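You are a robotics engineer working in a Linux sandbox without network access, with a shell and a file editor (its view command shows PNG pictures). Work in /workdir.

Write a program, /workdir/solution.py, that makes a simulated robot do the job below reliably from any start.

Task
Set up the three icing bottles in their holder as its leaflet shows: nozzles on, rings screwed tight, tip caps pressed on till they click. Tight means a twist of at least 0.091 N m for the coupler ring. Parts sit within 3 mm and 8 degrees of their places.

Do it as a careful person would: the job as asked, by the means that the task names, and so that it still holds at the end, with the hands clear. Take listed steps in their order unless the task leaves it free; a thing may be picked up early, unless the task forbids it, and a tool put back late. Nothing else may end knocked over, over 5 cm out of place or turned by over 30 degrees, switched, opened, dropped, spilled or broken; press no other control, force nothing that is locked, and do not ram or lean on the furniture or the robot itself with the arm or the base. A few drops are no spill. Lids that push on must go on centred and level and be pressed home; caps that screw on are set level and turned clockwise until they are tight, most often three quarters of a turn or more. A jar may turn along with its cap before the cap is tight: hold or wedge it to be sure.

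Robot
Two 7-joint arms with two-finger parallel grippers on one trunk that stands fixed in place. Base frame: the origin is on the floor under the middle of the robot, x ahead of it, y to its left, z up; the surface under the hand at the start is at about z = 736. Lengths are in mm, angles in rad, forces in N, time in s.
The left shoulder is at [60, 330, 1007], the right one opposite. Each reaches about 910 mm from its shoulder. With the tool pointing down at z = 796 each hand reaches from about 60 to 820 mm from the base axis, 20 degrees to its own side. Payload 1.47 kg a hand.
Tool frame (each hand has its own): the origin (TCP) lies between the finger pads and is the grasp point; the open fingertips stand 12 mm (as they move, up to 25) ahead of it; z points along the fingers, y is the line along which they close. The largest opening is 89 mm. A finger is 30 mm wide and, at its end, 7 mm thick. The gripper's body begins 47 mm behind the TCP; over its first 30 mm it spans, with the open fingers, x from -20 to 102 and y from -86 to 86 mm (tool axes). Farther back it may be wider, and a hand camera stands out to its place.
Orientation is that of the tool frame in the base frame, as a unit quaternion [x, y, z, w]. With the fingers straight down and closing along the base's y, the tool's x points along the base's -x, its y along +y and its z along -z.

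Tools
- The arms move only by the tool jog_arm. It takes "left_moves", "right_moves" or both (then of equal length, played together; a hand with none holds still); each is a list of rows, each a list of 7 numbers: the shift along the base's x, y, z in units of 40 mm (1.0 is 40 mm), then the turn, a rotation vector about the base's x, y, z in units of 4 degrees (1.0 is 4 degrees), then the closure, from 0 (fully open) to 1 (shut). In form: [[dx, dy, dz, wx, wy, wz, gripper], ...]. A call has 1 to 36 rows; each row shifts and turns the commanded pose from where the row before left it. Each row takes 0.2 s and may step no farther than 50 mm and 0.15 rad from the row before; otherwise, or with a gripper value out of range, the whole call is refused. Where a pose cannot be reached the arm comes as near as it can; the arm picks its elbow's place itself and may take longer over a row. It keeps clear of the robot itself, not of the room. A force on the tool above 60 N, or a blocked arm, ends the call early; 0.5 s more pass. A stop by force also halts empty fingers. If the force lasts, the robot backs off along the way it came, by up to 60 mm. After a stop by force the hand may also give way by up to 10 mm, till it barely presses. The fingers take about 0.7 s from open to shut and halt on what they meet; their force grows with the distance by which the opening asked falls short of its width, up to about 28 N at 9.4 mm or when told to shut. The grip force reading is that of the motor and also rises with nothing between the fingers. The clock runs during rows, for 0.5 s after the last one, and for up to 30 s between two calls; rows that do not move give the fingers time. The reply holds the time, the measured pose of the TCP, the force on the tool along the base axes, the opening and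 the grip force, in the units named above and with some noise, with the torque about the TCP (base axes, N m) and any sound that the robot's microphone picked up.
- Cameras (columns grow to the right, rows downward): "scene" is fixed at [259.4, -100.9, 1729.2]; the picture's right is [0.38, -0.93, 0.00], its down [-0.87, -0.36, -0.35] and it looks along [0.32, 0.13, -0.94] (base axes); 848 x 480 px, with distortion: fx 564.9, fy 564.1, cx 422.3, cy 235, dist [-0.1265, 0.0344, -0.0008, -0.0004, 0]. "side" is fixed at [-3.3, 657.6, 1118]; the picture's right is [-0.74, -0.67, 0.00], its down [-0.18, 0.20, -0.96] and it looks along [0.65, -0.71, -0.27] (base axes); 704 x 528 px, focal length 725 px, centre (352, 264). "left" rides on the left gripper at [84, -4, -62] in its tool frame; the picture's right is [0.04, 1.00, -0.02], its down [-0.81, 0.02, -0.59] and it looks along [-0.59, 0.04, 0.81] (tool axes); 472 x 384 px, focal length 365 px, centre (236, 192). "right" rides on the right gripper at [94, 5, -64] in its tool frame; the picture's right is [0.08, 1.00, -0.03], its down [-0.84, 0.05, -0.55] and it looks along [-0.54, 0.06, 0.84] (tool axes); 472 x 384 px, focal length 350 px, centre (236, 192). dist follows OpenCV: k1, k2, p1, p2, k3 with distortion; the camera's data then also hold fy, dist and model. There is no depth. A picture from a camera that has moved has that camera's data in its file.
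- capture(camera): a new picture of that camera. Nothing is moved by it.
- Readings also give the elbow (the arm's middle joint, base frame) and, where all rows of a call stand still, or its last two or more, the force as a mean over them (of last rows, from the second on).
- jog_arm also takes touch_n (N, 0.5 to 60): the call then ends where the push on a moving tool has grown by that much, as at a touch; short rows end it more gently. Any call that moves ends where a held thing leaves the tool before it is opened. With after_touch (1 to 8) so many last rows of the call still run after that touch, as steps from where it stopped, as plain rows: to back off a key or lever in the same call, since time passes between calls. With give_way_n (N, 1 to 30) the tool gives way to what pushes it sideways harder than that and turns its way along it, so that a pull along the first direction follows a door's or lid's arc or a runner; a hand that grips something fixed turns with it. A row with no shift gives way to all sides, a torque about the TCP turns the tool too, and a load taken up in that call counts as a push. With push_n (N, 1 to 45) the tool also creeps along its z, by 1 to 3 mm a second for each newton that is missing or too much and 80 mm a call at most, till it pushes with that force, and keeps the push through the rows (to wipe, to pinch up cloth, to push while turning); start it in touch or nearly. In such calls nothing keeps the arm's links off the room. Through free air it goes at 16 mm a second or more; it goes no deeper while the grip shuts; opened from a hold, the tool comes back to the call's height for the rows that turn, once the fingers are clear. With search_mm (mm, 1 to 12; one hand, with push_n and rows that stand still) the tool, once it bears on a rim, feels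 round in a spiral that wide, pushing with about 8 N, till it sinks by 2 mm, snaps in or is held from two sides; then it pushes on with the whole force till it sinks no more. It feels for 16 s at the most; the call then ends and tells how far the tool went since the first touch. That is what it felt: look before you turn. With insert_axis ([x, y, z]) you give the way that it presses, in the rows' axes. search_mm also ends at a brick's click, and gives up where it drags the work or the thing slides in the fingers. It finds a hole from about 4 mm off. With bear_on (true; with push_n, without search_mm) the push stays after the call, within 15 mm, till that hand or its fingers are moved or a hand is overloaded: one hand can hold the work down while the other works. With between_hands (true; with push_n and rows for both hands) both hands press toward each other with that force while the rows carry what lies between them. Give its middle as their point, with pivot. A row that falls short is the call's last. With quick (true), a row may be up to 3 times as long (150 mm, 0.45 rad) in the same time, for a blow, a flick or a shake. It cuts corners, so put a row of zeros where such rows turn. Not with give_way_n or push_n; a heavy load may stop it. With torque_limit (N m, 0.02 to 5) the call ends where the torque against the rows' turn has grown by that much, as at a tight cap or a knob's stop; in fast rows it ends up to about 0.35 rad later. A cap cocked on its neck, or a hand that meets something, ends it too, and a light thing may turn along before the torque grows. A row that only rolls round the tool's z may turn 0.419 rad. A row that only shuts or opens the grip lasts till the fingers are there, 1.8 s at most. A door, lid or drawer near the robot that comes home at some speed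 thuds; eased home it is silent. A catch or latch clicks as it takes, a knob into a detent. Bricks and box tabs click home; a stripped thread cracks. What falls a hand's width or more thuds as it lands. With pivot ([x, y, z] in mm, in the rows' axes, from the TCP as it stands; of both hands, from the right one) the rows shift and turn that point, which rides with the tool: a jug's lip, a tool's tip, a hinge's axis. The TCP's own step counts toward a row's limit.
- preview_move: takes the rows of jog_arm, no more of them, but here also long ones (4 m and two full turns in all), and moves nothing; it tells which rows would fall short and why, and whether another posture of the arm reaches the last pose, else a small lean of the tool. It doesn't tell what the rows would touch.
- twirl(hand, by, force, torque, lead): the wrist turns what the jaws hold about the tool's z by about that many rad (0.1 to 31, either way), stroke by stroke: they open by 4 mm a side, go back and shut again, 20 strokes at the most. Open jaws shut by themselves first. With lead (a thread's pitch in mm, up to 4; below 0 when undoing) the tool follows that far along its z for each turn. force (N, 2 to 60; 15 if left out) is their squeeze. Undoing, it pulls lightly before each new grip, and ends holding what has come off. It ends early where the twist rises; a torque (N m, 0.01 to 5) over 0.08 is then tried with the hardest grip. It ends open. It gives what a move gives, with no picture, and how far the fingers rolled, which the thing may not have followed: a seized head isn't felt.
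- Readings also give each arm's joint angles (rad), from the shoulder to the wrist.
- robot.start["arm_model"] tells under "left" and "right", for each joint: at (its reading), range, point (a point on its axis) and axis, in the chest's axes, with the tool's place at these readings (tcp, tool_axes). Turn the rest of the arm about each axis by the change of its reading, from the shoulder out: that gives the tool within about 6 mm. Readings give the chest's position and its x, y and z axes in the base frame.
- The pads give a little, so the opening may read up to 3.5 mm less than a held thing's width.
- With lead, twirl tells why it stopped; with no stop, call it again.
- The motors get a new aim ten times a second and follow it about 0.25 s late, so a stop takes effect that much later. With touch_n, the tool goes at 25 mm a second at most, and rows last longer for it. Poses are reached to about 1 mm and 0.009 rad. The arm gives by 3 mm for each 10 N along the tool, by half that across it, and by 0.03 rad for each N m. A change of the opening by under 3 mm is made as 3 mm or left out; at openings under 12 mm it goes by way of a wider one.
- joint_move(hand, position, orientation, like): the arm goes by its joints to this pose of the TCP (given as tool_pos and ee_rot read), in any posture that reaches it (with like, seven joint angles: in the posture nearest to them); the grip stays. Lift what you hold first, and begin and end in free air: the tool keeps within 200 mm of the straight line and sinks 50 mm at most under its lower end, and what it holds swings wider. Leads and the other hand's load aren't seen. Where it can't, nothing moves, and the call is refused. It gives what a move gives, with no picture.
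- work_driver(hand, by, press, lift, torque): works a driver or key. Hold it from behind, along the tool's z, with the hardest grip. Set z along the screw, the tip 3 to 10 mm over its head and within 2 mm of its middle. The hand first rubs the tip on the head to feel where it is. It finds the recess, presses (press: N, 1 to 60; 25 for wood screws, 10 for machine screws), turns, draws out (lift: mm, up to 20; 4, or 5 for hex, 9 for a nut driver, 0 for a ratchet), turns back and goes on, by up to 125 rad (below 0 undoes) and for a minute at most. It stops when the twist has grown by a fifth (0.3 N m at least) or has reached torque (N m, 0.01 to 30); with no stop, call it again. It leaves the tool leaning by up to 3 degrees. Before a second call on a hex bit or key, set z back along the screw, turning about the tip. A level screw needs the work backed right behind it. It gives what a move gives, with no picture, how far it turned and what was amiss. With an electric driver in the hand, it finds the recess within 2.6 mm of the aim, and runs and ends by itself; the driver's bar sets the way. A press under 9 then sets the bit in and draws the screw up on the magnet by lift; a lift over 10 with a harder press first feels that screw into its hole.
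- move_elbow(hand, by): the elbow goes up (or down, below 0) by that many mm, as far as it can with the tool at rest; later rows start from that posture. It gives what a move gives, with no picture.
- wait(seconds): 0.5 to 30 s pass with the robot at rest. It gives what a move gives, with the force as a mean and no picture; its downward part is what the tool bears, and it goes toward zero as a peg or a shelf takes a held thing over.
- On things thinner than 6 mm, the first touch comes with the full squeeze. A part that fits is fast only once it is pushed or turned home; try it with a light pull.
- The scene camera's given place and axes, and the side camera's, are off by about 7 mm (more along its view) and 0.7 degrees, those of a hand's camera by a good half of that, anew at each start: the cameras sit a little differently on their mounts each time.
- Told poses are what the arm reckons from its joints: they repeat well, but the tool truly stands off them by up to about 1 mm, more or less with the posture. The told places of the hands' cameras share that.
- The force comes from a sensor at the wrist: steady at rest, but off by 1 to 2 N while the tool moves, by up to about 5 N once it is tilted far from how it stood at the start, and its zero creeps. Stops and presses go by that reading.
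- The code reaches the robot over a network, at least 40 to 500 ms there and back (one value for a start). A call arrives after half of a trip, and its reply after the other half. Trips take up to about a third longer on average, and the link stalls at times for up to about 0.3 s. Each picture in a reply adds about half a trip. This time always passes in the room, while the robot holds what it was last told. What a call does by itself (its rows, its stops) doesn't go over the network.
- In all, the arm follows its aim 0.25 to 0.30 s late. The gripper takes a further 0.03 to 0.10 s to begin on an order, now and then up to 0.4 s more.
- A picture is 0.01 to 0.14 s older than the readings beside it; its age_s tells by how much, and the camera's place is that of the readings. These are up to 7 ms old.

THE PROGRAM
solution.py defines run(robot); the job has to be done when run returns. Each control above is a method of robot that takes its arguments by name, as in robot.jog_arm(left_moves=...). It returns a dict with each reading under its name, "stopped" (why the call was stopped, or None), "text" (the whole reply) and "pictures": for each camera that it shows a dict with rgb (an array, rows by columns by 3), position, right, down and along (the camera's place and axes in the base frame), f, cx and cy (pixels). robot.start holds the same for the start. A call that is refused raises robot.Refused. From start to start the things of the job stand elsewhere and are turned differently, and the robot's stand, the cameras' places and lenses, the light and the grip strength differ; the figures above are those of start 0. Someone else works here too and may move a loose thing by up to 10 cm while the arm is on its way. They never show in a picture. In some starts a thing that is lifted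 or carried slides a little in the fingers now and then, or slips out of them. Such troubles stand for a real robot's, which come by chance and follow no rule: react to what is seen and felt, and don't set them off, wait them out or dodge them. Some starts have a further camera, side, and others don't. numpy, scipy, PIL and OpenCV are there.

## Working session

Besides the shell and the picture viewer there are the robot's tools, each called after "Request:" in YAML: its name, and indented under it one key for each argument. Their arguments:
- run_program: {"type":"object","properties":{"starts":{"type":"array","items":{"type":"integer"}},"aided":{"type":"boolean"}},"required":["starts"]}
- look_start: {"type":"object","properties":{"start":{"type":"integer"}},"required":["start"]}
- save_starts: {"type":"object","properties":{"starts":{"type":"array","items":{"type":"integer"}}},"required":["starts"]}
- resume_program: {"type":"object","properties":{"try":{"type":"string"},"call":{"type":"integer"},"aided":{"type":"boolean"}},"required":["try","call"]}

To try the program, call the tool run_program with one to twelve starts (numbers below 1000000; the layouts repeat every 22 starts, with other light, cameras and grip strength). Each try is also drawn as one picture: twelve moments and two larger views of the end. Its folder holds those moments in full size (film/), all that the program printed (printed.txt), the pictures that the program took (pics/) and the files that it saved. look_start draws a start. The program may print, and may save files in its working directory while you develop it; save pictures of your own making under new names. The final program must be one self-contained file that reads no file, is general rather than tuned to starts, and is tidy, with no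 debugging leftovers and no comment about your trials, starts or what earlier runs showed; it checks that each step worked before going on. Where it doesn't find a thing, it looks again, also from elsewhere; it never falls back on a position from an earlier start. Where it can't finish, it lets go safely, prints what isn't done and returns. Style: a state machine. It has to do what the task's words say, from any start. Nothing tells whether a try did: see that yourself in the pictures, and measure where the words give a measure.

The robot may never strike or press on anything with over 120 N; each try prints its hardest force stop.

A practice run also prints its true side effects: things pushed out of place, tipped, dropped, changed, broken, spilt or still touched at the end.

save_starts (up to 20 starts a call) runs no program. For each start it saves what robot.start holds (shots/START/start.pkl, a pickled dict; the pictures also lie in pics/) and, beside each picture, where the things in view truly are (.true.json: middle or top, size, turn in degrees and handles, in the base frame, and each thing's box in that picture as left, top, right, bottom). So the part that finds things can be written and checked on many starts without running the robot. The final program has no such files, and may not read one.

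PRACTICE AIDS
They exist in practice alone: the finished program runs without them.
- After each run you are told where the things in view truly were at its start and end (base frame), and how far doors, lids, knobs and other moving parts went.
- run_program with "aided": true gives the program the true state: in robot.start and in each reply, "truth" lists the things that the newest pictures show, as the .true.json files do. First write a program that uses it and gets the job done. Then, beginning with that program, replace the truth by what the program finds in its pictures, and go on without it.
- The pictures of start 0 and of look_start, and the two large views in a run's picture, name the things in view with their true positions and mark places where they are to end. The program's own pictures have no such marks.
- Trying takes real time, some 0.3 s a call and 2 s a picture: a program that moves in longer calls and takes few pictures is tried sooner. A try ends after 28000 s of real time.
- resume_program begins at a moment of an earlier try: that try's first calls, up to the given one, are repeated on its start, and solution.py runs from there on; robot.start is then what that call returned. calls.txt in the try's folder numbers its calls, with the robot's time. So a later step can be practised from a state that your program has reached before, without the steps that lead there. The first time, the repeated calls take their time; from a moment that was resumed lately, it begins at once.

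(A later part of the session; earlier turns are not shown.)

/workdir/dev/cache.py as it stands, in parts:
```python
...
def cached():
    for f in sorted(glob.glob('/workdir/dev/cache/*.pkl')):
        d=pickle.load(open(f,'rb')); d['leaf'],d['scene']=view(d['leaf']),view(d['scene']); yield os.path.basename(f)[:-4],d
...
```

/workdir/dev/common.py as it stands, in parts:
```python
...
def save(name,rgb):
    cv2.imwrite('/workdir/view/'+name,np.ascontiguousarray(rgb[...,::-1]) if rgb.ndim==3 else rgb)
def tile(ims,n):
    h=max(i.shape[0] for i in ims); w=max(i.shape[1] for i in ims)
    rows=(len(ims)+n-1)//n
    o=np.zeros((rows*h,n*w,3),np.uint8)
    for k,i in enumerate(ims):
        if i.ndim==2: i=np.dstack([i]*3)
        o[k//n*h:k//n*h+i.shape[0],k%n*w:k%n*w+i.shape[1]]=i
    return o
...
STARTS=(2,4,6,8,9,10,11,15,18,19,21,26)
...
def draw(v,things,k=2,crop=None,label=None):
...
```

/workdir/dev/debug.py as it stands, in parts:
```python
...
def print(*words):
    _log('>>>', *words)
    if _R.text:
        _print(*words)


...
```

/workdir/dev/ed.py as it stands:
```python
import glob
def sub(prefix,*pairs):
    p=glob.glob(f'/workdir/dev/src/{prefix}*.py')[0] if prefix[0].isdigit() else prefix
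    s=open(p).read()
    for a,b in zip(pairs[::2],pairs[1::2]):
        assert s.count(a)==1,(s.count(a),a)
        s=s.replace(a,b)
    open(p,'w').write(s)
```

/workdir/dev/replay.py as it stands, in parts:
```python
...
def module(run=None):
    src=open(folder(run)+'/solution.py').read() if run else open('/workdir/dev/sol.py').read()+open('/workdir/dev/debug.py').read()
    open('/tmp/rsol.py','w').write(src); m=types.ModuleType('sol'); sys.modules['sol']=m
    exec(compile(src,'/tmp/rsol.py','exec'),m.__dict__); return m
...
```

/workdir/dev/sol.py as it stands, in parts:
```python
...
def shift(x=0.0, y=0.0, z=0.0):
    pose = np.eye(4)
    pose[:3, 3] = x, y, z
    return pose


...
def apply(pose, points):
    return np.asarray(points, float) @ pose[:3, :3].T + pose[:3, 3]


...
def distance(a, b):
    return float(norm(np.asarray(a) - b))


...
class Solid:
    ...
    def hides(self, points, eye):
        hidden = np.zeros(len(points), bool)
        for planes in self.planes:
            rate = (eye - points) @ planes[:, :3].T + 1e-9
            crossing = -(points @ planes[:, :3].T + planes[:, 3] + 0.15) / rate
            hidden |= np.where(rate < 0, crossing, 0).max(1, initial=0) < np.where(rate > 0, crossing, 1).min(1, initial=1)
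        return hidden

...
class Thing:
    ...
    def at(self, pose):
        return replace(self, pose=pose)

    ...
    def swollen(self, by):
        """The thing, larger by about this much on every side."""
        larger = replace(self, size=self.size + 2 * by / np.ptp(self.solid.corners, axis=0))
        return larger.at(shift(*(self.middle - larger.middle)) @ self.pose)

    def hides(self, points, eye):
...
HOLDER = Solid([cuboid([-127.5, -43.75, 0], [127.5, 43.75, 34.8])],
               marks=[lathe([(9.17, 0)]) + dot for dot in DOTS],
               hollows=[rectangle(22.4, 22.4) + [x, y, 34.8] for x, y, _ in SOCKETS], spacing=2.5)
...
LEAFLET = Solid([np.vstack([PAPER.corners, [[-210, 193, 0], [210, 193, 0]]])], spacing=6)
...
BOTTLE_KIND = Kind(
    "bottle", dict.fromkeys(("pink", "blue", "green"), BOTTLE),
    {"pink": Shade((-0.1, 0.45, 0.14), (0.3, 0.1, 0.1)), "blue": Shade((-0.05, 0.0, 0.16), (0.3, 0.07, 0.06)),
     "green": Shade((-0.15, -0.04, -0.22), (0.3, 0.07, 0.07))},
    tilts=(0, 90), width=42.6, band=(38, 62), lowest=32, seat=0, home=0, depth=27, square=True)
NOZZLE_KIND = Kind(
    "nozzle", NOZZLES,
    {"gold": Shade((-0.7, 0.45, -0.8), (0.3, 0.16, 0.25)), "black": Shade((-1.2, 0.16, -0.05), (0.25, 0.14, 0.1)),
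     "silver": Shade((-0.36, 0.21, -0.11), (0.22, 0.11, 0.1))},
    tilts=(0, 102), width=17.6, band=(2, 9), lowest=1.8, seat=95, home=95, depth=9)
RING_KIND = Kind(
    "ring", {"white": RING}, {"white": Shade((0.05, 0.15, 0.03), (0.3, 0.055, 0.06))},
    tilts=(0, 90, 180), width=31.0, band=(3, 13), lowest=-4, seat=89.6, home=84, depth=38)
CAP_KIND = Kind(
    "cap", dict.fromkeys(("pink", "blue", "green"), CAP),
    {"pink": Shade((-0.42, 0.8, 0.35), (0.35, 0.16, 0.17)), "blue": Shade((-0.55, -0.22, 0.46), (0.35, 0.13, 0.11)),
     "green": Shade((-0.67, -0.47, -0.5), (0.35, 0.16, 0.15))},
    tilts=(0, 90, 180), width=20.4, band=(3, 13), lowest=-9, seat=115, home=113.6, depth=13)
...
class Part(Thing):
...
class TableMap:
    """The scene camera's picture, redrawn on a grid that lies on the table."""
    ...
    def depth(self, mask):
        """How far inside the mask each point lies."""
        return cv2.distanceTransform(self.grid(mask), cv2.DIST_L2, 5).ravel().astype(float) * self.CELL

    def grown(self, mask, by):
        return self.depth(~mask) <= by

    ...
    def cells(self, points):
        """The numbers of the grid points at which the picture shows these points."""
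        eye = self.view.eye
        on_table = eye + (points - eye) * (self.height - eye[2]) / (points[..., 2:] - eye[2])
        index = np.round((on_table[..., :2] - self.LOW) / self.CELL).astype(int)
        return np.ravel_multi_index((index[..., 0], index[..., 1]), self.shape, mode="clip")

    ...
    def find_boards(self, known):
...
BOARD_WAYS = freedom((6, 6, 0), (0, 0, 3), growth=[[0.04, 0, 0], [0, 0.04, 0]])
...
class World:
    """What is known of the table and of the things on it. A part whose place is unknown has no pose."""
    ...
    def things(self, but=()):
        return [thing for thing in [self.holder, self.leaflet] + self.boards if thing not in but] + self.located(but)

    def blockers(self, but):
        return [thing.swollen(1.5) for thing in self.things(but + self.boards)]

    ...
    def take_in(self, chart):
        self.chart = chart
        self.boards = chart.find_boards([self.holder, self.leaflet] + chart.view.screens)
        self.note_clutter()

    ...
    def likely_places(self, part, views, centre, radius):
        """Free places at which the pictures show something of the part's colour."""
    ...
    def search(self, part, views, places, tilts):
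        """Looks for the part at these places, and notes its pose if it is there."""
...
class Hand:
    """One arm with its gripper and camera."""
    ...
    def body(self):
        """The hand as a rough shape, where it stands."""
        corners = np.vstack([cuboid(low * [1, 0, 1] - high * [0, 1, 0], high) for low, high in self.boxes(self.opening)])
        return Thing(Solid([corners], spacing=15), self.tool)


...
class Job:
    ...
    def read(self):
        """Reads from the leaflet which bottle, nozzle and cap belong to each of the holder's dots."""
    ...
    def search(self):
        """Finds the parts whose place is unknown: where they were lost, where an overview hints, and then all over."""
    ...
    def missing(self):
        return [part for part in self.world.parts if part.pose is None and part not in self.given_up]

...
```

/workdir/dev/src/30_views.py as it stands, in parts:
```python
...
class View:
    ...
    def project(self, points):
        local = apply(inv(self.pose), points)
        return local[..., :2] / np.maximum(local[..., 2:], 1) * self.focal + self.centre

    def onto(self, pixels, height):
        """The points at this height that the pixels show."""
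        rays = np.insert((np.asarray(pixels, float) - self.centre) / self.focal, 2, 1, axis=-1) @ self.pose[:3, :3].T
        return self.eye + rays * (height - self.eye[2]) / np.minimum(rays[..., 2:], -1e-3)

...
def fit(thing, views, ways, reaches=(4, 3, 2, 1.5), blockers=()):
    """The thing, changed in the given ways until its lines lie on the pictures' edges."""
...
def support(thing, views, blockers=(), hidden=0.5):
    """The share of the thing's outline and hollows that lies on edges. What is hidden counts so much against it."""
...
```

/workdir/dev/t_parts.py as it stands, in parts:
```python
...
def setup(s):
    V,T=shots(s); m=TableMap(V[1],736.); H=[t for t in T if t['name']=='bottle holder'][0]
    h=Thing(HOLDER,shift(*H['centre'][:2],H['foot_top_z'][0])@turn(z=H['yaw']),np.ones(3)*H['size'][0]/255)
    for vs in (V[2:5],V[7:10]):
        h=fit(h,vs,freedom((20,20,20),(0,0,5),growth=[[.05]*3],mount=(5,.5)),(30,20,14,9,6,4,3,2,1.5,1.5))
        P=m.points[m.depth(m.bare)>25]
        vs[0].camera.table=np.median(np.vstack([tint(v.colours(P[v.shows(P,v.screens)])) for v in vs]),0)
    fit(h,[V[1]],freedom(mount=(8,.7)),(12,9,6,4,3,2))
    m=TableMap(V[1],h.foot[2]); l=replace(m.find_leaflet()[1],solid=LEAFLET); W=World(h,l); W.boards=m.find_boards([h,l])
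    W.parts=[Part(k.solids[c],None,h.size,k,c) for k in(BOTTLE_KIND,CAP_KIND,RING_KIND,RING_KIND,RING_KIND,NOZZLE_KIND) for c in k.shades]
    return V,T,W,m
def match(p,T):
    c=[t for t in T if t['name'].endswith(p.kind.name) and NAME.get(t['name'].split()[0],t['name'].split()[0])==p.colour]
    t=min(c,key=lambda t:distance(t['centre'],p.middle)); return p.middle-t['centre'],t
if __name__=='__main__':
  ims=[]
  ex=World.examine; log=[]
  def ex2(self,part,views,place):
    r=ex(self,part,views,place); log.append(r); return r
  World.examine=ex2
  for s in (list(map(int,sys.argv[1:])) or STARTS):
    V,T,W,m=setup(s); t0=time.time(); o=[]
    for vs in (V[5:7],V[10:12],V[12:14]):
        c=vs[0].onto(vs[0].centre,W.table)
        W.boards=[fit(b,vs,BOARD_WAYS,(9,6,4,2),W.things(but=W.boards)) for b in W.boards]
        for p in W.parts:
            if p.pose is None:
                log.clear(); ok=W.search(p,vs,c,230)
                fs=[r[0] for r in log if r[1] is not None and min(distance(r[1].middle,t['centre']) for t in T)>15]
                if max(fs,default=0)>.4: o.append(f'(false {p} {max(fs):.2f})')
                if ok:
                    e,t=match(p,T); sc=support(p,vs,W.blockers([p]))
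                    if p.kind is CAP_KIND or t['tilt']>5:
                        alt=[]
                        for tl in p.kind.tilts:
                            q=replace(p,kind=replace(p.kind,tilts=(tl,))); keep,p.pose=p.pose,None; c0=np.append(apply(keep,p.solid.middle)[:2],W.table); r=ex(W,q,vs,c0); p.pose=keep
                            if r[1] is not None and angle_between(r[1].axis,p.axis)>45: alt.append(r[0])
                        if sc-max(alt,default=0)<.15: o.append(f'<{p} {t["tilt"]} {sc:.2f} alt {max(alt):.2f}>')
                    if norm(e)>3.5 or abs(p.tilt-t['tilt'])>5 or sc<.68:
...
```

View /workdir/view/a.png

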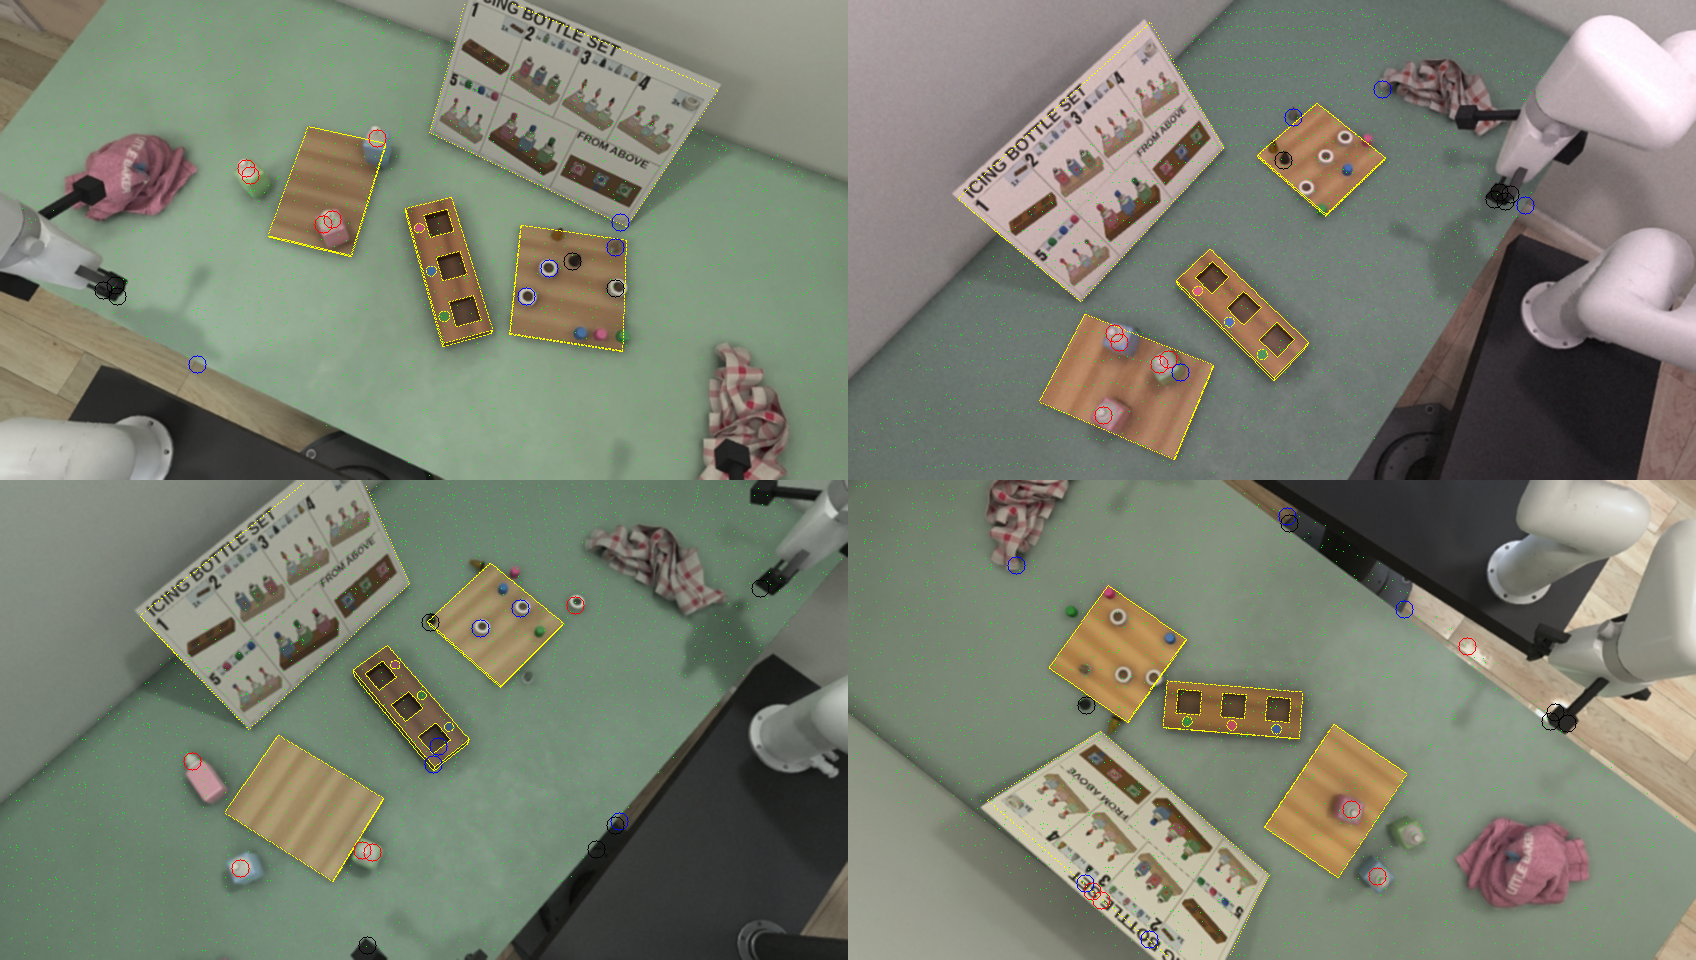

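```bash
cd /workdir/dev && cat > t9.py <<'E'
from cache import *; from common import *; from sol import *; from t_parts import NAME
ims=[]
for name,d in list(cached())[3:4]:
    W=World(Thing(HOLDER,*d['holder']),Thing(LEAFLET,d['leaflet'])); v=d['scene']; W.take_in(TableMap(v,W.table))
    k,c=RING_KIND,'white'
    p=Part(k.solids[c],None,W.holder.size,k,c); P=W.likely_places(p,[v],W.holder.foot,650)
    print(P,v.eye,W.leaflet.hides(P+[0,0,4],v.eye),W.leaflet.swollen(1.5).hides(P+[0,0,4],v.eye), apply(inv(W.leaflet.pose),P),apply(inv(W.leaflet.pose),v.eye))
    print(LEAFLET.planes, v.project(P), v.project(W.leaflet.corners))
E
python3 t9.py
```

```text
[[ 702.26  411.25  739.24]
 [ 622.26  301.25  747.24]
 [ 237.26  321.25  739.24]
 [1022.26    1.25  739.24]
 [1017.26  -23.75  739.24]] [ 614.84   80.34 1808.47] [False False False False False] [False False False False False] [[-369.88 -128.28    0.  ]
 [-250.96 -194.29    8.  ]
 [-223.92 -578.86    0.  ]
 [  -1.91  239.27    0.  ]
 [  23.52  237.35    0.  ]] [ -30.8  -174.76 1069.23]
[array([[  -1.  ,   -0.  ,   -0.  , -210.  ],
       [   0.  ,   -0.89,    0.45,   -0.  ],
       [   0.  ,   -0.45,   -0.89,    0.  ],
       [  -0.  ,    0.  ,   -1.  ,   -0.23],
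       [  -0.  ,    0.45,    0.89, -297.  ],
       [   0.  ,    0.98,    0.21, -188.56],
       [   1.  ,    0.  ,   -0.  , -210.  ]])] [[529.16 396.89]
 [503.72 329.58]
 [619.2  166.48]
 [253.99 420.86]
 [244.44 411.23]] [[420.5  394.5 ]
 [420.65 394.34]
 [362.96 513.53]
 [363.15 513.36]
 [252.23 250.98]
 [252.35 250.8 ]
 [138.59 319.57]
 [138.72 319.34]
 [354.28 474.31]
 [185.43 328.71]]
```

```bash
cd /workdir/dev && python3 - <<'E'
import ed
ed.sub('45','''        self.open_ground = chart.top & ~chart.grown(unknown, 24)
''','''        before_wall = apply(inv(self.leaflet.pose), chart.points)[:, 1] < 150
        self.open_ground = (chart.depth(chart.top) > 40) & before_wall & ~chart.grown(unknown, 24)
''','''np.where(self.open_ground[self.chart.cells(places)], 1, 0.2)''','''np.where(self.open_ground[self.chart.cells(places)], 1, 0.1)''')
ed.sub('70','''        hints = {part: world.likely_places(part, [view], world.holder.foot, 650)[:4] for part in self.missing()}
        while len(firsts := np.array([hints[part][0] for part in self.missing() if len(hints[part])])):
            together = norm(firsts[:, None] - firsts, axis=2) < 150
            group = firsts[together[together.sum(1).argmax()]]
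            centre = (group.min(0) + group.max(0)) / 2
            yield centre
            hints = {part: places[norm(places - centre, axis=1) > 110] for part, places in hints.items()}
''','''        visited = []
        for _ in range(8):
            hints = []
            for part in self.missing():
                places = world.likely_places(part, [view], world.holder.foot, 650)
                hints += [place for place in places if all(distance(place, centre) > 110 for centre in visited)][:1]
            if not hints:
                return
            group = max(([other for other in hints if distance(other, hint) < 150] for hint in hints), key=len)
            visited.append((np.min(group, axis=0) + np.max(group, axis=0)) / 2)
            yield visited[-1]
''')
E
cat > t_hint.py <<'E'
from cache import *; from common import *; from sol import *; from t_parts import NAME; import time
class R: pass
for name,d in cached():
    W=World(Thing(HOLDER,*d['holder']),Thing(LEAFLET,d['leaflet'])); v=d['scene']; r=R(); r.start=d['start']
    hs=[Hand(r,s) for s in('left','right')]; v.screens+=[h.body().at(h.rest).swollen(10) for h in hs]
    t0=time.time(); W.take_in(TableMap(v,W.table)); o=[]
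    for k in (BOTTLE_KIND, CAP_KIND, RING_KIND, NOZZLE_KIND):
        new=[]
        for c in k.shades:
            p=Part(k.solids[c],None,W.holder.size,k,c); P=W.likely_places(p,[v],W.holder.foot,650)
            for t in d['truth']:
                if t['name'].endswith(k.name) and NAME.get(t['name'].split()[0],t['name'].split()[0])==c:
                    e=norm(P[:,:2]-t['centre'][:2],axis=1); o.append(str(e.argmin()) if len(e) and e.min()<40 else '-')
                    new.append(p.at(shift(*t['centre'])@shift(*-p.solid.middle)))
        o.append(' '); W.parts+=new
    print(name,''.join(o),'%.1f'%(time.time()-t0))
E
python3 build.py && python3 t_hint.py
```

```text
009_start0 000 000 210 000  1.3
010_start1 000 000 021 000  1.3
010_start11 100 000 132 00-  1.2
010_start18 000 000 243 002  1.2
010_start2 000 000 021 200  1.2
010_start21 010 000 312 002  1.2
010_start26 000 000 -02 000  1.2
010_start3 000 000 103 001  1.2
010_start8 000 000 120 00-  1.3
```

```bash
cd /workdir/dev && python3 - <<'E'
s=open('t_parts.py').read()
s=s[:s.index("if __name__")].replace("W.boards=m.find_boards([h,l])","W.take_in(m)")+'''if __name__=='__main__':
  ims=[]
  ex=World.examine; log=[]
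  def ex2(self,*a):
    r=ex(self,*a); log.append(r); return r
  World.examine=ex2
  for s in (list(map(int,sys.argv[1:])) or STARTS):
    V,T,W,m=setup(s); t0=time.time(); o=[]
    for vs in (V[5:7],V[10:12],V[12:14]):
        c=vs[0].onto(vs[0].centre,W.table)
        W.boards=[fit(b,vs,BOARD_WAYS,(9,6,4,2),W.things(but=W.boards)) for b in W.boards]
        for p in W.parts:
            if p.pose is None:
                log.clear(); ok=W.search(p,vs,W.likely_places(p,vs,c,220),p.kind.tilts)
                fs=[r[0] for r in log if r[1] is not None and min(distance(r[1].middle,t['centre']) for t in T)>15]
                if max(fs,default=0)>.4: o.append(f'(false {p} {max(fs):.2f})')
                if ok:
                    e,t=match(p,T); sc=support(p,vs,W.blockers([p]))
                    if norm(e)>3.5 or abs(p.tilt-t['tilt'])>5 or sc<.68 or p.doubtful:
                        o.append(f'{p} {sc:.2f} {e.round(1)} tilt {p.tilt:.0f}/{t["tilt"]}'+' ?'*p.doubtful)
                        r=75 if p.kind.square else 25; ims+=[draw(v,[p],1 if p.kind.square else 3,(p.middle,r),f'{s} {sc:.2f}') for v in vs]
    print(s,'%.1fs'%(time.time()-t0),'MISSING',[str(p) for p in W.parts if p.pose is None],'; '.join(o),flush=True)
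  save('a.png',tile(ims,12))
'''
open('t_parts.py','w').write(s.replace("' ?'*p.doubtful","' ?'*bool(p.doubtful)"))
E
python3 t_parts.py
```

```text
2 10.6s MISSING [] pink cap 0.82 [-2.2  1.4  3.3] tilt 180/180 ?
4 12.7s MISSING ['pink bottle'] green cap 0.87 [ 0.5 -0.5  0.6] tilt 180/180 ?
6 11.2s MISSING [] 
8 11.9s MISSING [] white ring 0.74 [ 0.1 -0.4 -0.2] tilt 17/21 ?
9 11.1s MISSING [] 
10 10.6s MISSING [] green cap 0.67 [ 0.8  0.3 -0.8] tilt 0/0; white ring 0.79 [-0.6 -0.2  0.3] tilt 19/19 ?; gold nozzle 0.63 [ 0.1  0.2 -2.1] tilt 0/0
11 13.4s MISSING ['green bottle'] pink bottle 0.91 [-1.1 -0.3  0.3] tilt 90/90 ?; gold nozzle 0.66 [-1.5 -0.2  0.3] tilt 102/102 ?; silver nozzle 0.67 [ 1.  -0.3 -0.3] tilt 0/0
15 10.9s MISSING [] (false pink cap 0.47); white ring 0.90 [ 0.1  0.  -0.6] tilt 26/26 ?
18 11.7s MISSING [] blue bottle 0.66 [-0.8 -0.4 -0.2] tilt 0/0; gold nozzle 0.66 [-2.7 -0.5  0.4] tilt 102/102 ?
19 13.4s MISSING [] silver nozzle 0.68 [ 0.6 -2.6 -0.1] tilt 0/0
21 13.3s MISSING [] blue bottle 0.76 [-0.  -0.8 -0.1] tilt 90/90 ?; green bottle 0.66 [ 0.2 -0.   0.5] tilt 0/0; gold nozzle 0.67 [-1.1 -0.2 -1.3] tilt 0/0
26 10.9s MISSING [] green cap 0.81 [ 0.8 -0.8 -1. ] tilt 90/90 ?
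```

```bash
cd /workdir/dev && python3 build.py debug && python3 -m pyflakes sol.py 2>/dev/null | head
```

```text
(no output)
```

Request:
run_program:
  starts: [0,2,11,8]
  aided: true

```text
start 0: the program ran to its end; ended at 73 s after 43 calls; force stops 0; side effects: none; picture: runs/011_start0/film.png
truly, at the start (base frame, mm): bottle holder middle [547.0, -21.0, 753.0], turned -142.0 degrees; pink icing bottle middle [531.0, 194.0, 796.0], turned 135.0 degrees; star nozzle middle [689.0, -184.0, 761.0], turned -117.0 degrees; blue icing bottle middle [712.0, 188.0, 796.0], turned -172.0 degrees; writing nozzle middle [707.0, -290.0, 761.0], turned 79.0 degrees; green icing bottle middle [565.0, 377.0, 788.0], turned -110.0 degrees; leaf nozzle middle [654.0, -229.0, 761.0], turned 161.0 degrees; coupler ring middle [618.0, -188.0, 752.0], turned -77.0 degrees; pink tip cap middle [541.0, -308.0, 754.0], turned 12.0 degrees; coupler ring middle [554.0, -171.0, 752.0], turned -177.0 degrees; blue tip cap middle [530.0, -276.0, 754.0], turned -91.0 degrees; coupler ring middle [632.0, -312.0, 752.0], turned -106.0 degrees; green tip cap middle [553.0, -345.0, 754.0], turned -124.0 degrees; nozzle board middle [607.0, -235.0, 740.0], turned -76.0 degrees; tea towel middle [479.0, -566.0, 756.0], its own corners [[614.0, -557.0, 737.0], [544.0, -506.0, 737.0], [348.0, -615.0, 737.0], [447.0, -580.0, 764.0]], 21% lying open; bottle board middle [613.0, 250.0, 740.0], turned -81.0 degrees
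truly, at the end (base frame, mm): bottle holder middle [547.0, -21.0, 753.0], turned -142.0 degrees; pink icing bottle middle [531.0, 194.0, 796.0], turned 135.0 degrees; star nozzle middle [689.0, -184.0, 761.0], turned -117.0 degrees; blue icing bottle middle [712.0, 188.0, 796.0], turned -172.0 degrees; writing nozzle middle [707.0, -290.0, 761.0], turned 79.0 degrees; green icing bottle middle [565.0, 377.0, 788.0], turned -110.0 degrees; leaf nozzle middle [654.0, -229.0, 761.0], turned 161.0 degrees; coupler ring middle [618.0, -188.0, 752.0], turned -77.0 degrees; pink tip cap middle [541.0, -308.0, 754.0], turned 12.0 degrees; coupler ring middle [554.0, -171.0, 752.0], turned -177.0 degrees; blue tip cap middle [530.0, -276.0, 754.0], turned -91.0 degrees; coupler ring middle [632.0, -312.0, 752.0], turned -106.0 degrees; green tip cap middle [553.0, -345.0, 754.0], turned -124.0 degrees; nozzle board middle [607.0, -235.0, 740.0], turned -76.0 degrees; bottle leaflet middle [875.0, -100.0, 869.0], turned -96.0 degrees; pink t-shirt middle [483.0, 606.0, 768.0], its own corners (two of the hem, then the upper outer ends) [[562.0, 609.0, 738.0], [490.0, 602.0, 737.0], [435.0, 705.0, 737.0], [536.0, 528.0, 737.0]], the middle of its top edge [399.0, 630.0, 741.0], 20% lying open
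Traceback (most recent call last):
  File "solution.py", line 2175, in run
    Job(_R).run()
    ~~~~~~~~~~~^^
  File "solution.py", line 1498, in run
    state = state()
  File "solution.py", line 2135, in new
    return old(self)
  File "solution.py", line 1578, in search
    world.search(part, views, world.likely_places(part, views, centre, 220), tilts)
    ~~~~~~~~~~~~^^^^^^^^^^^^^^^^^^^^^^^^^^^^^^^^^^^^^^^^^^^^^^^^^^^^^^^^^^^^^^^^^^^
  File "solution.py", line 2151, in new
    words = say(r, *a, **k)
  File "solution.py", line 2160, in <lambda>
    wrapped(World, 'search', lambda r, w, part, views, *a: r and f"found {part} {support(part, views, w.blockers([part])):.2f} {_error(part)} {'doubtful' * part.doubtful}")
                                                                                                                                               ~~~~~~~~~~~^~~~~~~~~~~~~~~
TypeError: can't multiply sequence by non-int of type 'numpy.bool'

start 2: the program ran to its end; ended at 89 s after 43 calls; force stops 0; side effects: none; picture: runs/011_start2/film.png
truly, at the start (base frame, mm): bottle holder middle [693.0, 21.0, 749.0], turned -142.0 degrees; blue icing bottle middle [732.0, 364.0, 791.0], turned -17.0 degrees; star nozzle middle [595.0, -342.0, 748.0], turned 33.0 degrees; green icing bottle middle [542.0, 370.0, 783.0], turned -20.0 degrees; writing nozzle middle [752.0, -217.0, 756.0], turned 14.0 degrees; pink icing bottle middle [761.0, 213.0, 791.0], turned 143.0 degrees; leaf nozzle middle [651.0, -132.0, 756.0], turned 4.0 degrees; coupler ring middle [734.0, -283.0, 748.0], turned 45.0 degrees; blue tip cap middle [581.0, -178.0, 749.0], turned 40.0 degrees; coupler ring middle [678.0, -224.0, 748.0], turned -85.0 degrees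; green tip cap middle [730.0, -174.0, 749.0], turned -26.0 degrees; coupler ring middle [651.0, -292.0, 748.0], turned -152.0 degrees; pink tip cap middle [689.0, -349.0, 749.0], turned -133.0 degrees; nozzle board middle [655.0, -236.0, 736.0], turned -115.0 degrees; tea towel middle [465.0, -527.0, 752.0], its own corners [[599.0, -535.0, 733.0], [537.0, -475.0, 733.0], [328.0, -559.0, 733.0], [430.0, -537.0, 760.0]], 21% lying open; bottle board middle [732.0, 290.0, 736.0], turned -97.0 degrees
truly, at the end (base frame, mm): bottle holder middle [693.0, 21.0, 749.0], turned -142.0 degrees; blue icing bottle middle [732.0, 364.0, 791.0], turned -17.0 degrees; star nozzle middle [595.0, -342.0, 748.0], turned 33.0 degrees; green icing bottle middle [542.0, 370.0, 783.0], turned -20.0 degrees; writing nozzle middle [752.0, -217.0, 756.0], turned 14.0 degrees; pink icing bottle middle [761.0, 213.0, 791.0], turned 143.0 degrees; leaf nozzle middle [651.0, -132.0, 756.0], turned 4.0 degrees; coupler ring middle [734.0, -283.0, 748.0], turned 45.0 degrees; blue tip cap middle [581.0, -178.0, 749.0], turned 40.0 degrees; coupler ring middle [678.0, -224.0, 748.0], turned -85.0 degrees; green tip cap middle [730.0, -174.0, 749.0], turned -26.0 degrees; coupler ring middle [651.0, -292.0, 748.0], turned -152.0 degrees; pink tip cap middle [689.0, -349.0, 749.0], turned -133.0 degrees; pink t-shirt middle [616.0, 635.0, 764.0], its own corners (two of the hem, then the upper outer ends) [[695.0, 628.0, 734.0], [623.0, 631.0, 734.0], [581.0, 740.0, 733.0], [659.0, 551.0, 733.0]], the middle of its top edge [536.0, 670.0, 737.0], 20% lying open; tea towel middle [465.0, -527.0, 752.0], its own corners [[599.0, -535.0, 733.0], [537.0, -475.0, 733.0], [328.0, -559.0, 733.0],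 [430.0, -537.0, 760.0]], 21% lying open; bottle board middle [732.0, 290.0, 736.0], turned -97.0 degrees
Traceback (most recent call last):
  File "solution.py", line 2175, in run
    Job(_R).run()
    ~~~~~~~~~~~^^
  File "solution.py", line 1498, in run
    state = state()
  File "solution.py", line 2135, in new
    return old(self)
  File "solution.py", line 1578, in search
    world.search(part, views, world.likely_places(part, views, centre, 220), tilts)
    ~~~~~~~~~~~~^^^^^^^^^^^^^^^^^^^^^^^^^^^^^^^^^^^^^^^^^^^^^^^^^^^^^^^^^^^^^^^^^^^
  File "solution.py", line 2151, in new
    words = say(r, *a, **k)
  File "solution.py", line 2160, in <lambda>
    wrapped(World, 'search', lambda r, w, part, views, *a: r and f"found {part} {support(part, views, w.blockers([part])):.2f} {_error(part)} {'doubtful' * part.doubtful}")
                                                                                                                                               ~~~~~~~~~~~^~~~~~~~~~~~~~~
TypeError: can't multiply sequence by non-int of type 'numpy.bool'

start 11: the program ran to its end; ended at 64 s after 40 calls; force stops 0; side effects: none; picture: runs/011_start11/film.png
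truly, at the start (base frame, mm): bottle holder middle [605.0, 76.0, 749.0], turned -9.0 degrees; blue icing bottle middle [617.0, 472.0, 781.0], turned -112.0 degrees; star nozzle middle [709.0, -238.0, 740.0], turned 87.0 degrees; green icing bottle middle [481.0, 321.0, 781.0], turned -161.0 degrees; writing nozzle middle [480.0, -117.0, 748.0], turned -105.0 degrees; pink icing bottle middle [792.0, 415.0, 753.0], turned -100.0 degrees; leaf nozzle middle [693.0, -84.0, 756.0], turned 96.0 degrees; coupler ring middle [506.0, -301.0, 741.0], turned -104.0 degrees; blue tip cap middle [630.0, -226.0, 750.0], turned 170.0 degrees; coupler ring middle [608.0, -134.0, 748.0], turned -97.0 degrees; green tip cap middle [521.0, -201.0, 750.0], turned 130.0 degrees; coupler ring middle [576.0, -218.0, 748.0], turned -147.0 degrees; pink tip cap middle [638.0, -274.0, 742.0], turned 58.0 degrees; bottle board middle [623.0, 333.0, 738.0], turned -79.0 degrees; nozzle board middle [597.0, -164.0, 737.0], turned -93.0 degrees
truly, at the end (base frame, mm): bottle holder middle [605.0, 76.0, 749.0], turned -9.0 degrees; blue icing bottle middle [617.0, 472.0, 781.0], turned -112.0 degrees; star nozzle middle [709.0, -238.0, 740.0], turned 87.0 degrees; green icing bottle middle [481.0, 321.0, 781.0], turned -161.0 degrees; writing nozzle middle [480.0, -117.0, 748.0], turned -105.0 degrees; pink icing bottle middle [792.0, 415.0, 753.0], turned -100.0 degrees; leaf nozzle middle [693.0, -84.0, 756.0], turned 96.0 degrees; coupler ring middle [506.0, -301.0, 741.0], turned -104.0 degrees; blue tip cap middle [630.0, -226.0, 750.0], turned 170.0 degrees; coupler ring middle [608.0, -134.0, 748.0], turned -97.0 degrees; green tip cap middle [521.0, -201.0, 750.0], turned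 130.0 degrees; coupler ring middle [576.0, -218.0, 748.0], turned -147.0 degrees; pink tip cap middle [638.0, -274.0, 742.0], turned 58.0 degrees; nozzle board middle [597.0, -164.0, 737.0], turned -93.0 degrees; tea towel middle [441.0, -472.0, 754.0], its own corners [[575.0, -467.0, 734.0], [508.0, -414.0, 734.0], [308.0, -517.0, 734.0], [408.0, -486.0, 761.0]], 21% lying open; pink t-shirt middle [478.0, 699.0, 765.0], its own corners (two of the hem, then the upper outer ends) [[557.0, 700.0, 735.0], [485.0, 695.0, 735.0], [433.0, 799.0, 735.0], [529.0, 620.0, 735.0]], the middle of its top edge [395.0, 726.0, 738.0], 20% lying open
Traceback (most recent call last):
  File "solution.py", line 2175, in run
    Job(_R).run()
    ~~~~~~~~~~~^^
  File "solution.py", line 1498, in run
    state = state()
  File "solution.py", line 2135, in new
    return old(self)
  File "solution.py", line 1578, in search
    world.search(part, views, world.likely_places(part, views, centre, 220), tilts)
    ~~~~~~~~~~~~^^^^^^^^^^^^^^^^^^^^^^^^^^^^^^^^^^^^^^^^^^^^^^^^^^^^^^^^^^^^^^^^^^^
  File "solution.py", line 2151, in new
    words = say(r, *a, **k)
  File "solution.py", line 2160, in <lambda>
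    wrapped(World, 'search', lambda r, w, part, views, *a: r and f"found {part} {support(part, views, w.blockers([part])):.2f} {_error(part)} {'doubtful' * part.doubtful}")
                                                                                                                                               ~~~~~~~~~~~^~~~~~~~~~~~~~~
TypeError: can't multiply sequence by non-int of type 'numpy.bool'

start 8: the program ran to its end; ended at 82 s after 44 calls; force stops 0; side effects: none; picture: runs/011_start8/film.png
truly, at the start (base frame, mm): bottle holder middle [586.0, -50.0, 749.0], turned 138.0 degrees; green icing bottle middle [555.0, 130.0, 790.0], turned 48.0 degrees; star nozzle middle [566.0, -430.0, 756.0], turned 41.0 degrees; blue icing bottle middle [646.0, 219.0, 790.0], turned -52.0 degrees; writing nozzle middle [607.0, -343.0, 756.0], turned 145.0 degrees; pink icing bottle middle [721.0, 69.0, 790.0], turned 10.0 degrees; leaf nozzle middle [484.0, -421.0, 756.0], turned 1.0 degrees; coupler ring middle [492.0, -365.0, 747.0], turned -78.0 degrees; green tip cap middle [585.0, -246.0, 741.0], turned -111.0 degrees; coupler ring middle [697.0, -437.0, 739.0], turned -129.0 degrees; blue tip cap middle [637.0, -410.0, 749.0], turned 127.0 degrees; coupler ring middle [540.0, -249.0, 744.0], turned -176.0 degrees; pink tip cap middle [493.0, -288.0, 749.0], turned -17.0 degrees; nozzle board middle [576.0, -366.0, 736.0], turned -103.0 degrees
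truly, at the end (base frame, mm): bottle holder middle [586.0, -50.0, 749.0], turned 138.0 degrees; green icing bottle middle [555.0, 130.0, 790.0], turned 48.0 degrees; star nozzle middle [566.0, -430.0, 756.0], turned 41.0 degrees; blue icing bottle middle [646.0, 219.0, 790.0], turned -52.0 degrees; writing nozzle middle [607.0, -343.0, 756.0], turned 145.0 degrees; pink icing bottle middle [721.0, 69.0, 790.0], turned 10.0 degrees; leaf nozzle middle [484.0, -421.0, 756.0], turned 1.0 degrees; coupler ring middle [492.0, -365.0, 747.0], turned -78.0 degrees; green tip cap middle [585.0, -246.0, 741.0], turned -111.0 degrees; coupler ring middle [697.0, -437.0, 739.0], turned -129.0 degrees; blue tip cap middle [637.0, -410.0, 749.0], turned 127.0 degrees; coupler ring middle [540.0, -249.0, 744.0], turned -176.0 degrees; pink tip cap middle [493.0, -288.0, 749.0], turned -17.0 degrees; bottle board middle [659.0, 158.0, 736.0], turned -100.0 degrees; pink t-shirt middle [563.0, 517.0, 764.0], its own corners (two of the hem, then the upper outer ends) [[642.0, 511.0, 733.0], [569.0, 512.0, 733.0], [527.0, 621.0, 733.0], [607.0, 433.0, 733.0]], the middle of its top edge [483.0, 551.0, 737.0], 20% lying open; tea towel middle [419.0, -646.0, 752.0], its own corners [[554.0, -653.0, 733.0], [491.0, -594.0, 733.0], [283.0, -679.0, 733.0], [385.0, -657.0, 760.0]], 21% lying open
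Traceback (most recent call last):
  File "solution.py", line 2175, in run
    Job(_R).run()
    ~~~~~~~~~~~^^
  File "solution.py", line 1498, in run
    state = state()
  File "solution.py", line 2135, in new
    return old(self)
  File "solution.py", line 1578, in search
    world.search(part, views, world.likely_places(part, views, centre, 220), tilts)
    ~~~~~~~~~~~~^^^^^^^^^^^^^^^^^^^^^^^^^^^^^^^^^^^^^^^^^^^^^^^^^^^^^^^^^^^^^^^^^^^
  File "solution.py", line 2151, in new
    words = say(r, *a, **k)
  File "solution.py", line 2160, in <lambda>
    wrapped(World, 'search', lambda r, w, part, views, *a: r and f"found {part} {support(part, views, w.blockers([part])):.2f} {_error(part)} {'doubtful' * part.doubtful}")
                                                                                                                                               ~~~~~~~~~~~^~~~~~~~~~~~~~~
TypeError: can't multiply sequence by non-int of type 'numpy.bool'
```

```bash
cd /workdir/dev && python3 - <<'E'
import ed
ed.sub('debug.py',"'doubtful' * part.doubtful","'doubtful' * bool(part.doubtful)")
E
python3 build.py debug && python3 replay.py 011_start2 | tail -20
```

```text
[0 #0] OVERVIEW
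[7 #3] CALIBRATE
[32 #15]   track holder 0.56 by [-9.6  7.1  1.   0.   0.   1.3] err [0.9 2.6 5.1] tilt 0/0
[57 #28]   holder err [-0.8 -0.7  1.2] tilt 0/0 0.972
[57 #28] READ
[70 #34] SEARCH
[88 #43]   stereo [549.7 367.8 748.3]
[88 #43]   found green bottle 0.92 err [-0.3 -0.3  0.1] tilt 0/0 
[88 #43]   search cpu 11
end of record
```

Request:
run_program:
  starts: [8]
  aided: true

```text
start 8: the program ran to its end; ended at 663 s after 330 calls; force stops 0; side effects: none; picture: runs/012_start8/film.png
truly, at the start (base frame, mm): bottle holder middle [586.0, -50.0, 749.0], turned 138.0 degrees; green icing bottle middle [555.0, 130.0, 790.0], turned 48.0 degrees; star nozzle middle [566.0, -430.0, 756.0], turned 41.0 degrees; blue icing bottle middle [646.0, 219.0, 790.0], turned -52.0 degrees; writing nozzle middle [607.0, -343.0, 756.0], turned 145.0 degrees; pink icing bottle middle [721.0, 69.0, 790.0], turned 10.0 degrees; leaf nozzle middle [484.0, -421.0, 756.0], turned 1.0 degrees; coupler ring middle [492.0, -365.0, 747.0], turned -78.0 degrees; green tip cap middle [585.0, -246.0, 741.0], turned -111.0 degrees; coupler ring middle [697.0, -437.0, 739.0], turned -129.0 degrees; blue tip cap middle [637.0, -410.0, 749.0], turned 127.0 degrees; coupler ring middle [540.0, -249.0, 744.0], turned -176.0 degrees; pink tip cap middle [493.0, -288.0, 749.0], turned -17.0 degrees; nozzle board middle [576.0, -366.0, 736.0], turned -103.0 degrees
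truly, at the end (base frame, mm): bottle holder middle [586.0, -50.0, 749.0], turned 138.0 degrees; green icing bottle middle [641.0, -109.0, 790.0], turned 45.0 degrees; star nozzle middle [641.0, -109.0, 847.0], turned 70.0 degrees; blue icing bottle middle [581.0, -55.0, 790.0], turned -45.0 degrees; writing nozzle middle [582.0, -56.0, 847.0], turned 169.0 degrees; pink icing bottle middle [522.0, -1.0, 790.0], turned -43.0 degrees; leaf nozzle middle [521.0, -1.0, 847.0], turned 59.0 degrees; coupler ring middle [641.0, -109.0, 828.0], turned 128.0 degrees; green tip cap middle [585.0, -246.0, 741.0], turned -111.0 degrees; coupler ring middle [581.0, -55.0, 828.0], turned 78.0 degrees; blue tip cap middle [637.0, -410.0, 749.0], turned 127.0 degrees; coupler ring middle [522.0, -1.0, 832.0], turned 81.0 degrees; pink tip cap middle [493.0, -288.0, 749.0], turned -17.0 degrees; tea towel middle [419.0, -646.0, 752.0], its own corners [[554.0, -653.0, 733.0], [491.0, -594.0, 733.0], [283.0, -679.0, 733.0], [385.0, -657.0, 760.0]], 21% lying open; pink t-shirt middle [563.0, 517.0, 764.0], its own corners (two of the hem, then the upper outer ends) [[642.0, 511.0, 733.0], [569.0, 512.0, 733.0], [527.0, 621.0, 733.0], [607.0, 433.0, 733.0]], the middle of its top edge [483.0, 551.0, 737.0], 20% lying open; nozzle board middle [576.0, -366.0, 736.0], turned -103.0 degrees
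take: the fingers met something on their way to the white ring
put_on: a move was refused (it found no way there; nothing moved)
put_on: the white ring did not go into its seat (+4 mm)
put_aside: there is no place to put the white ring down
put_aside: there is no place to put the white ring down
put_aside: there is no place to put the white ring down
put_aside: there is no place to put the white ring down
put_aside: there is no place to put the white ring down
Not done: the green bottle has no cap; the blue bottle has no cap; the pink bottle has no ring.
```

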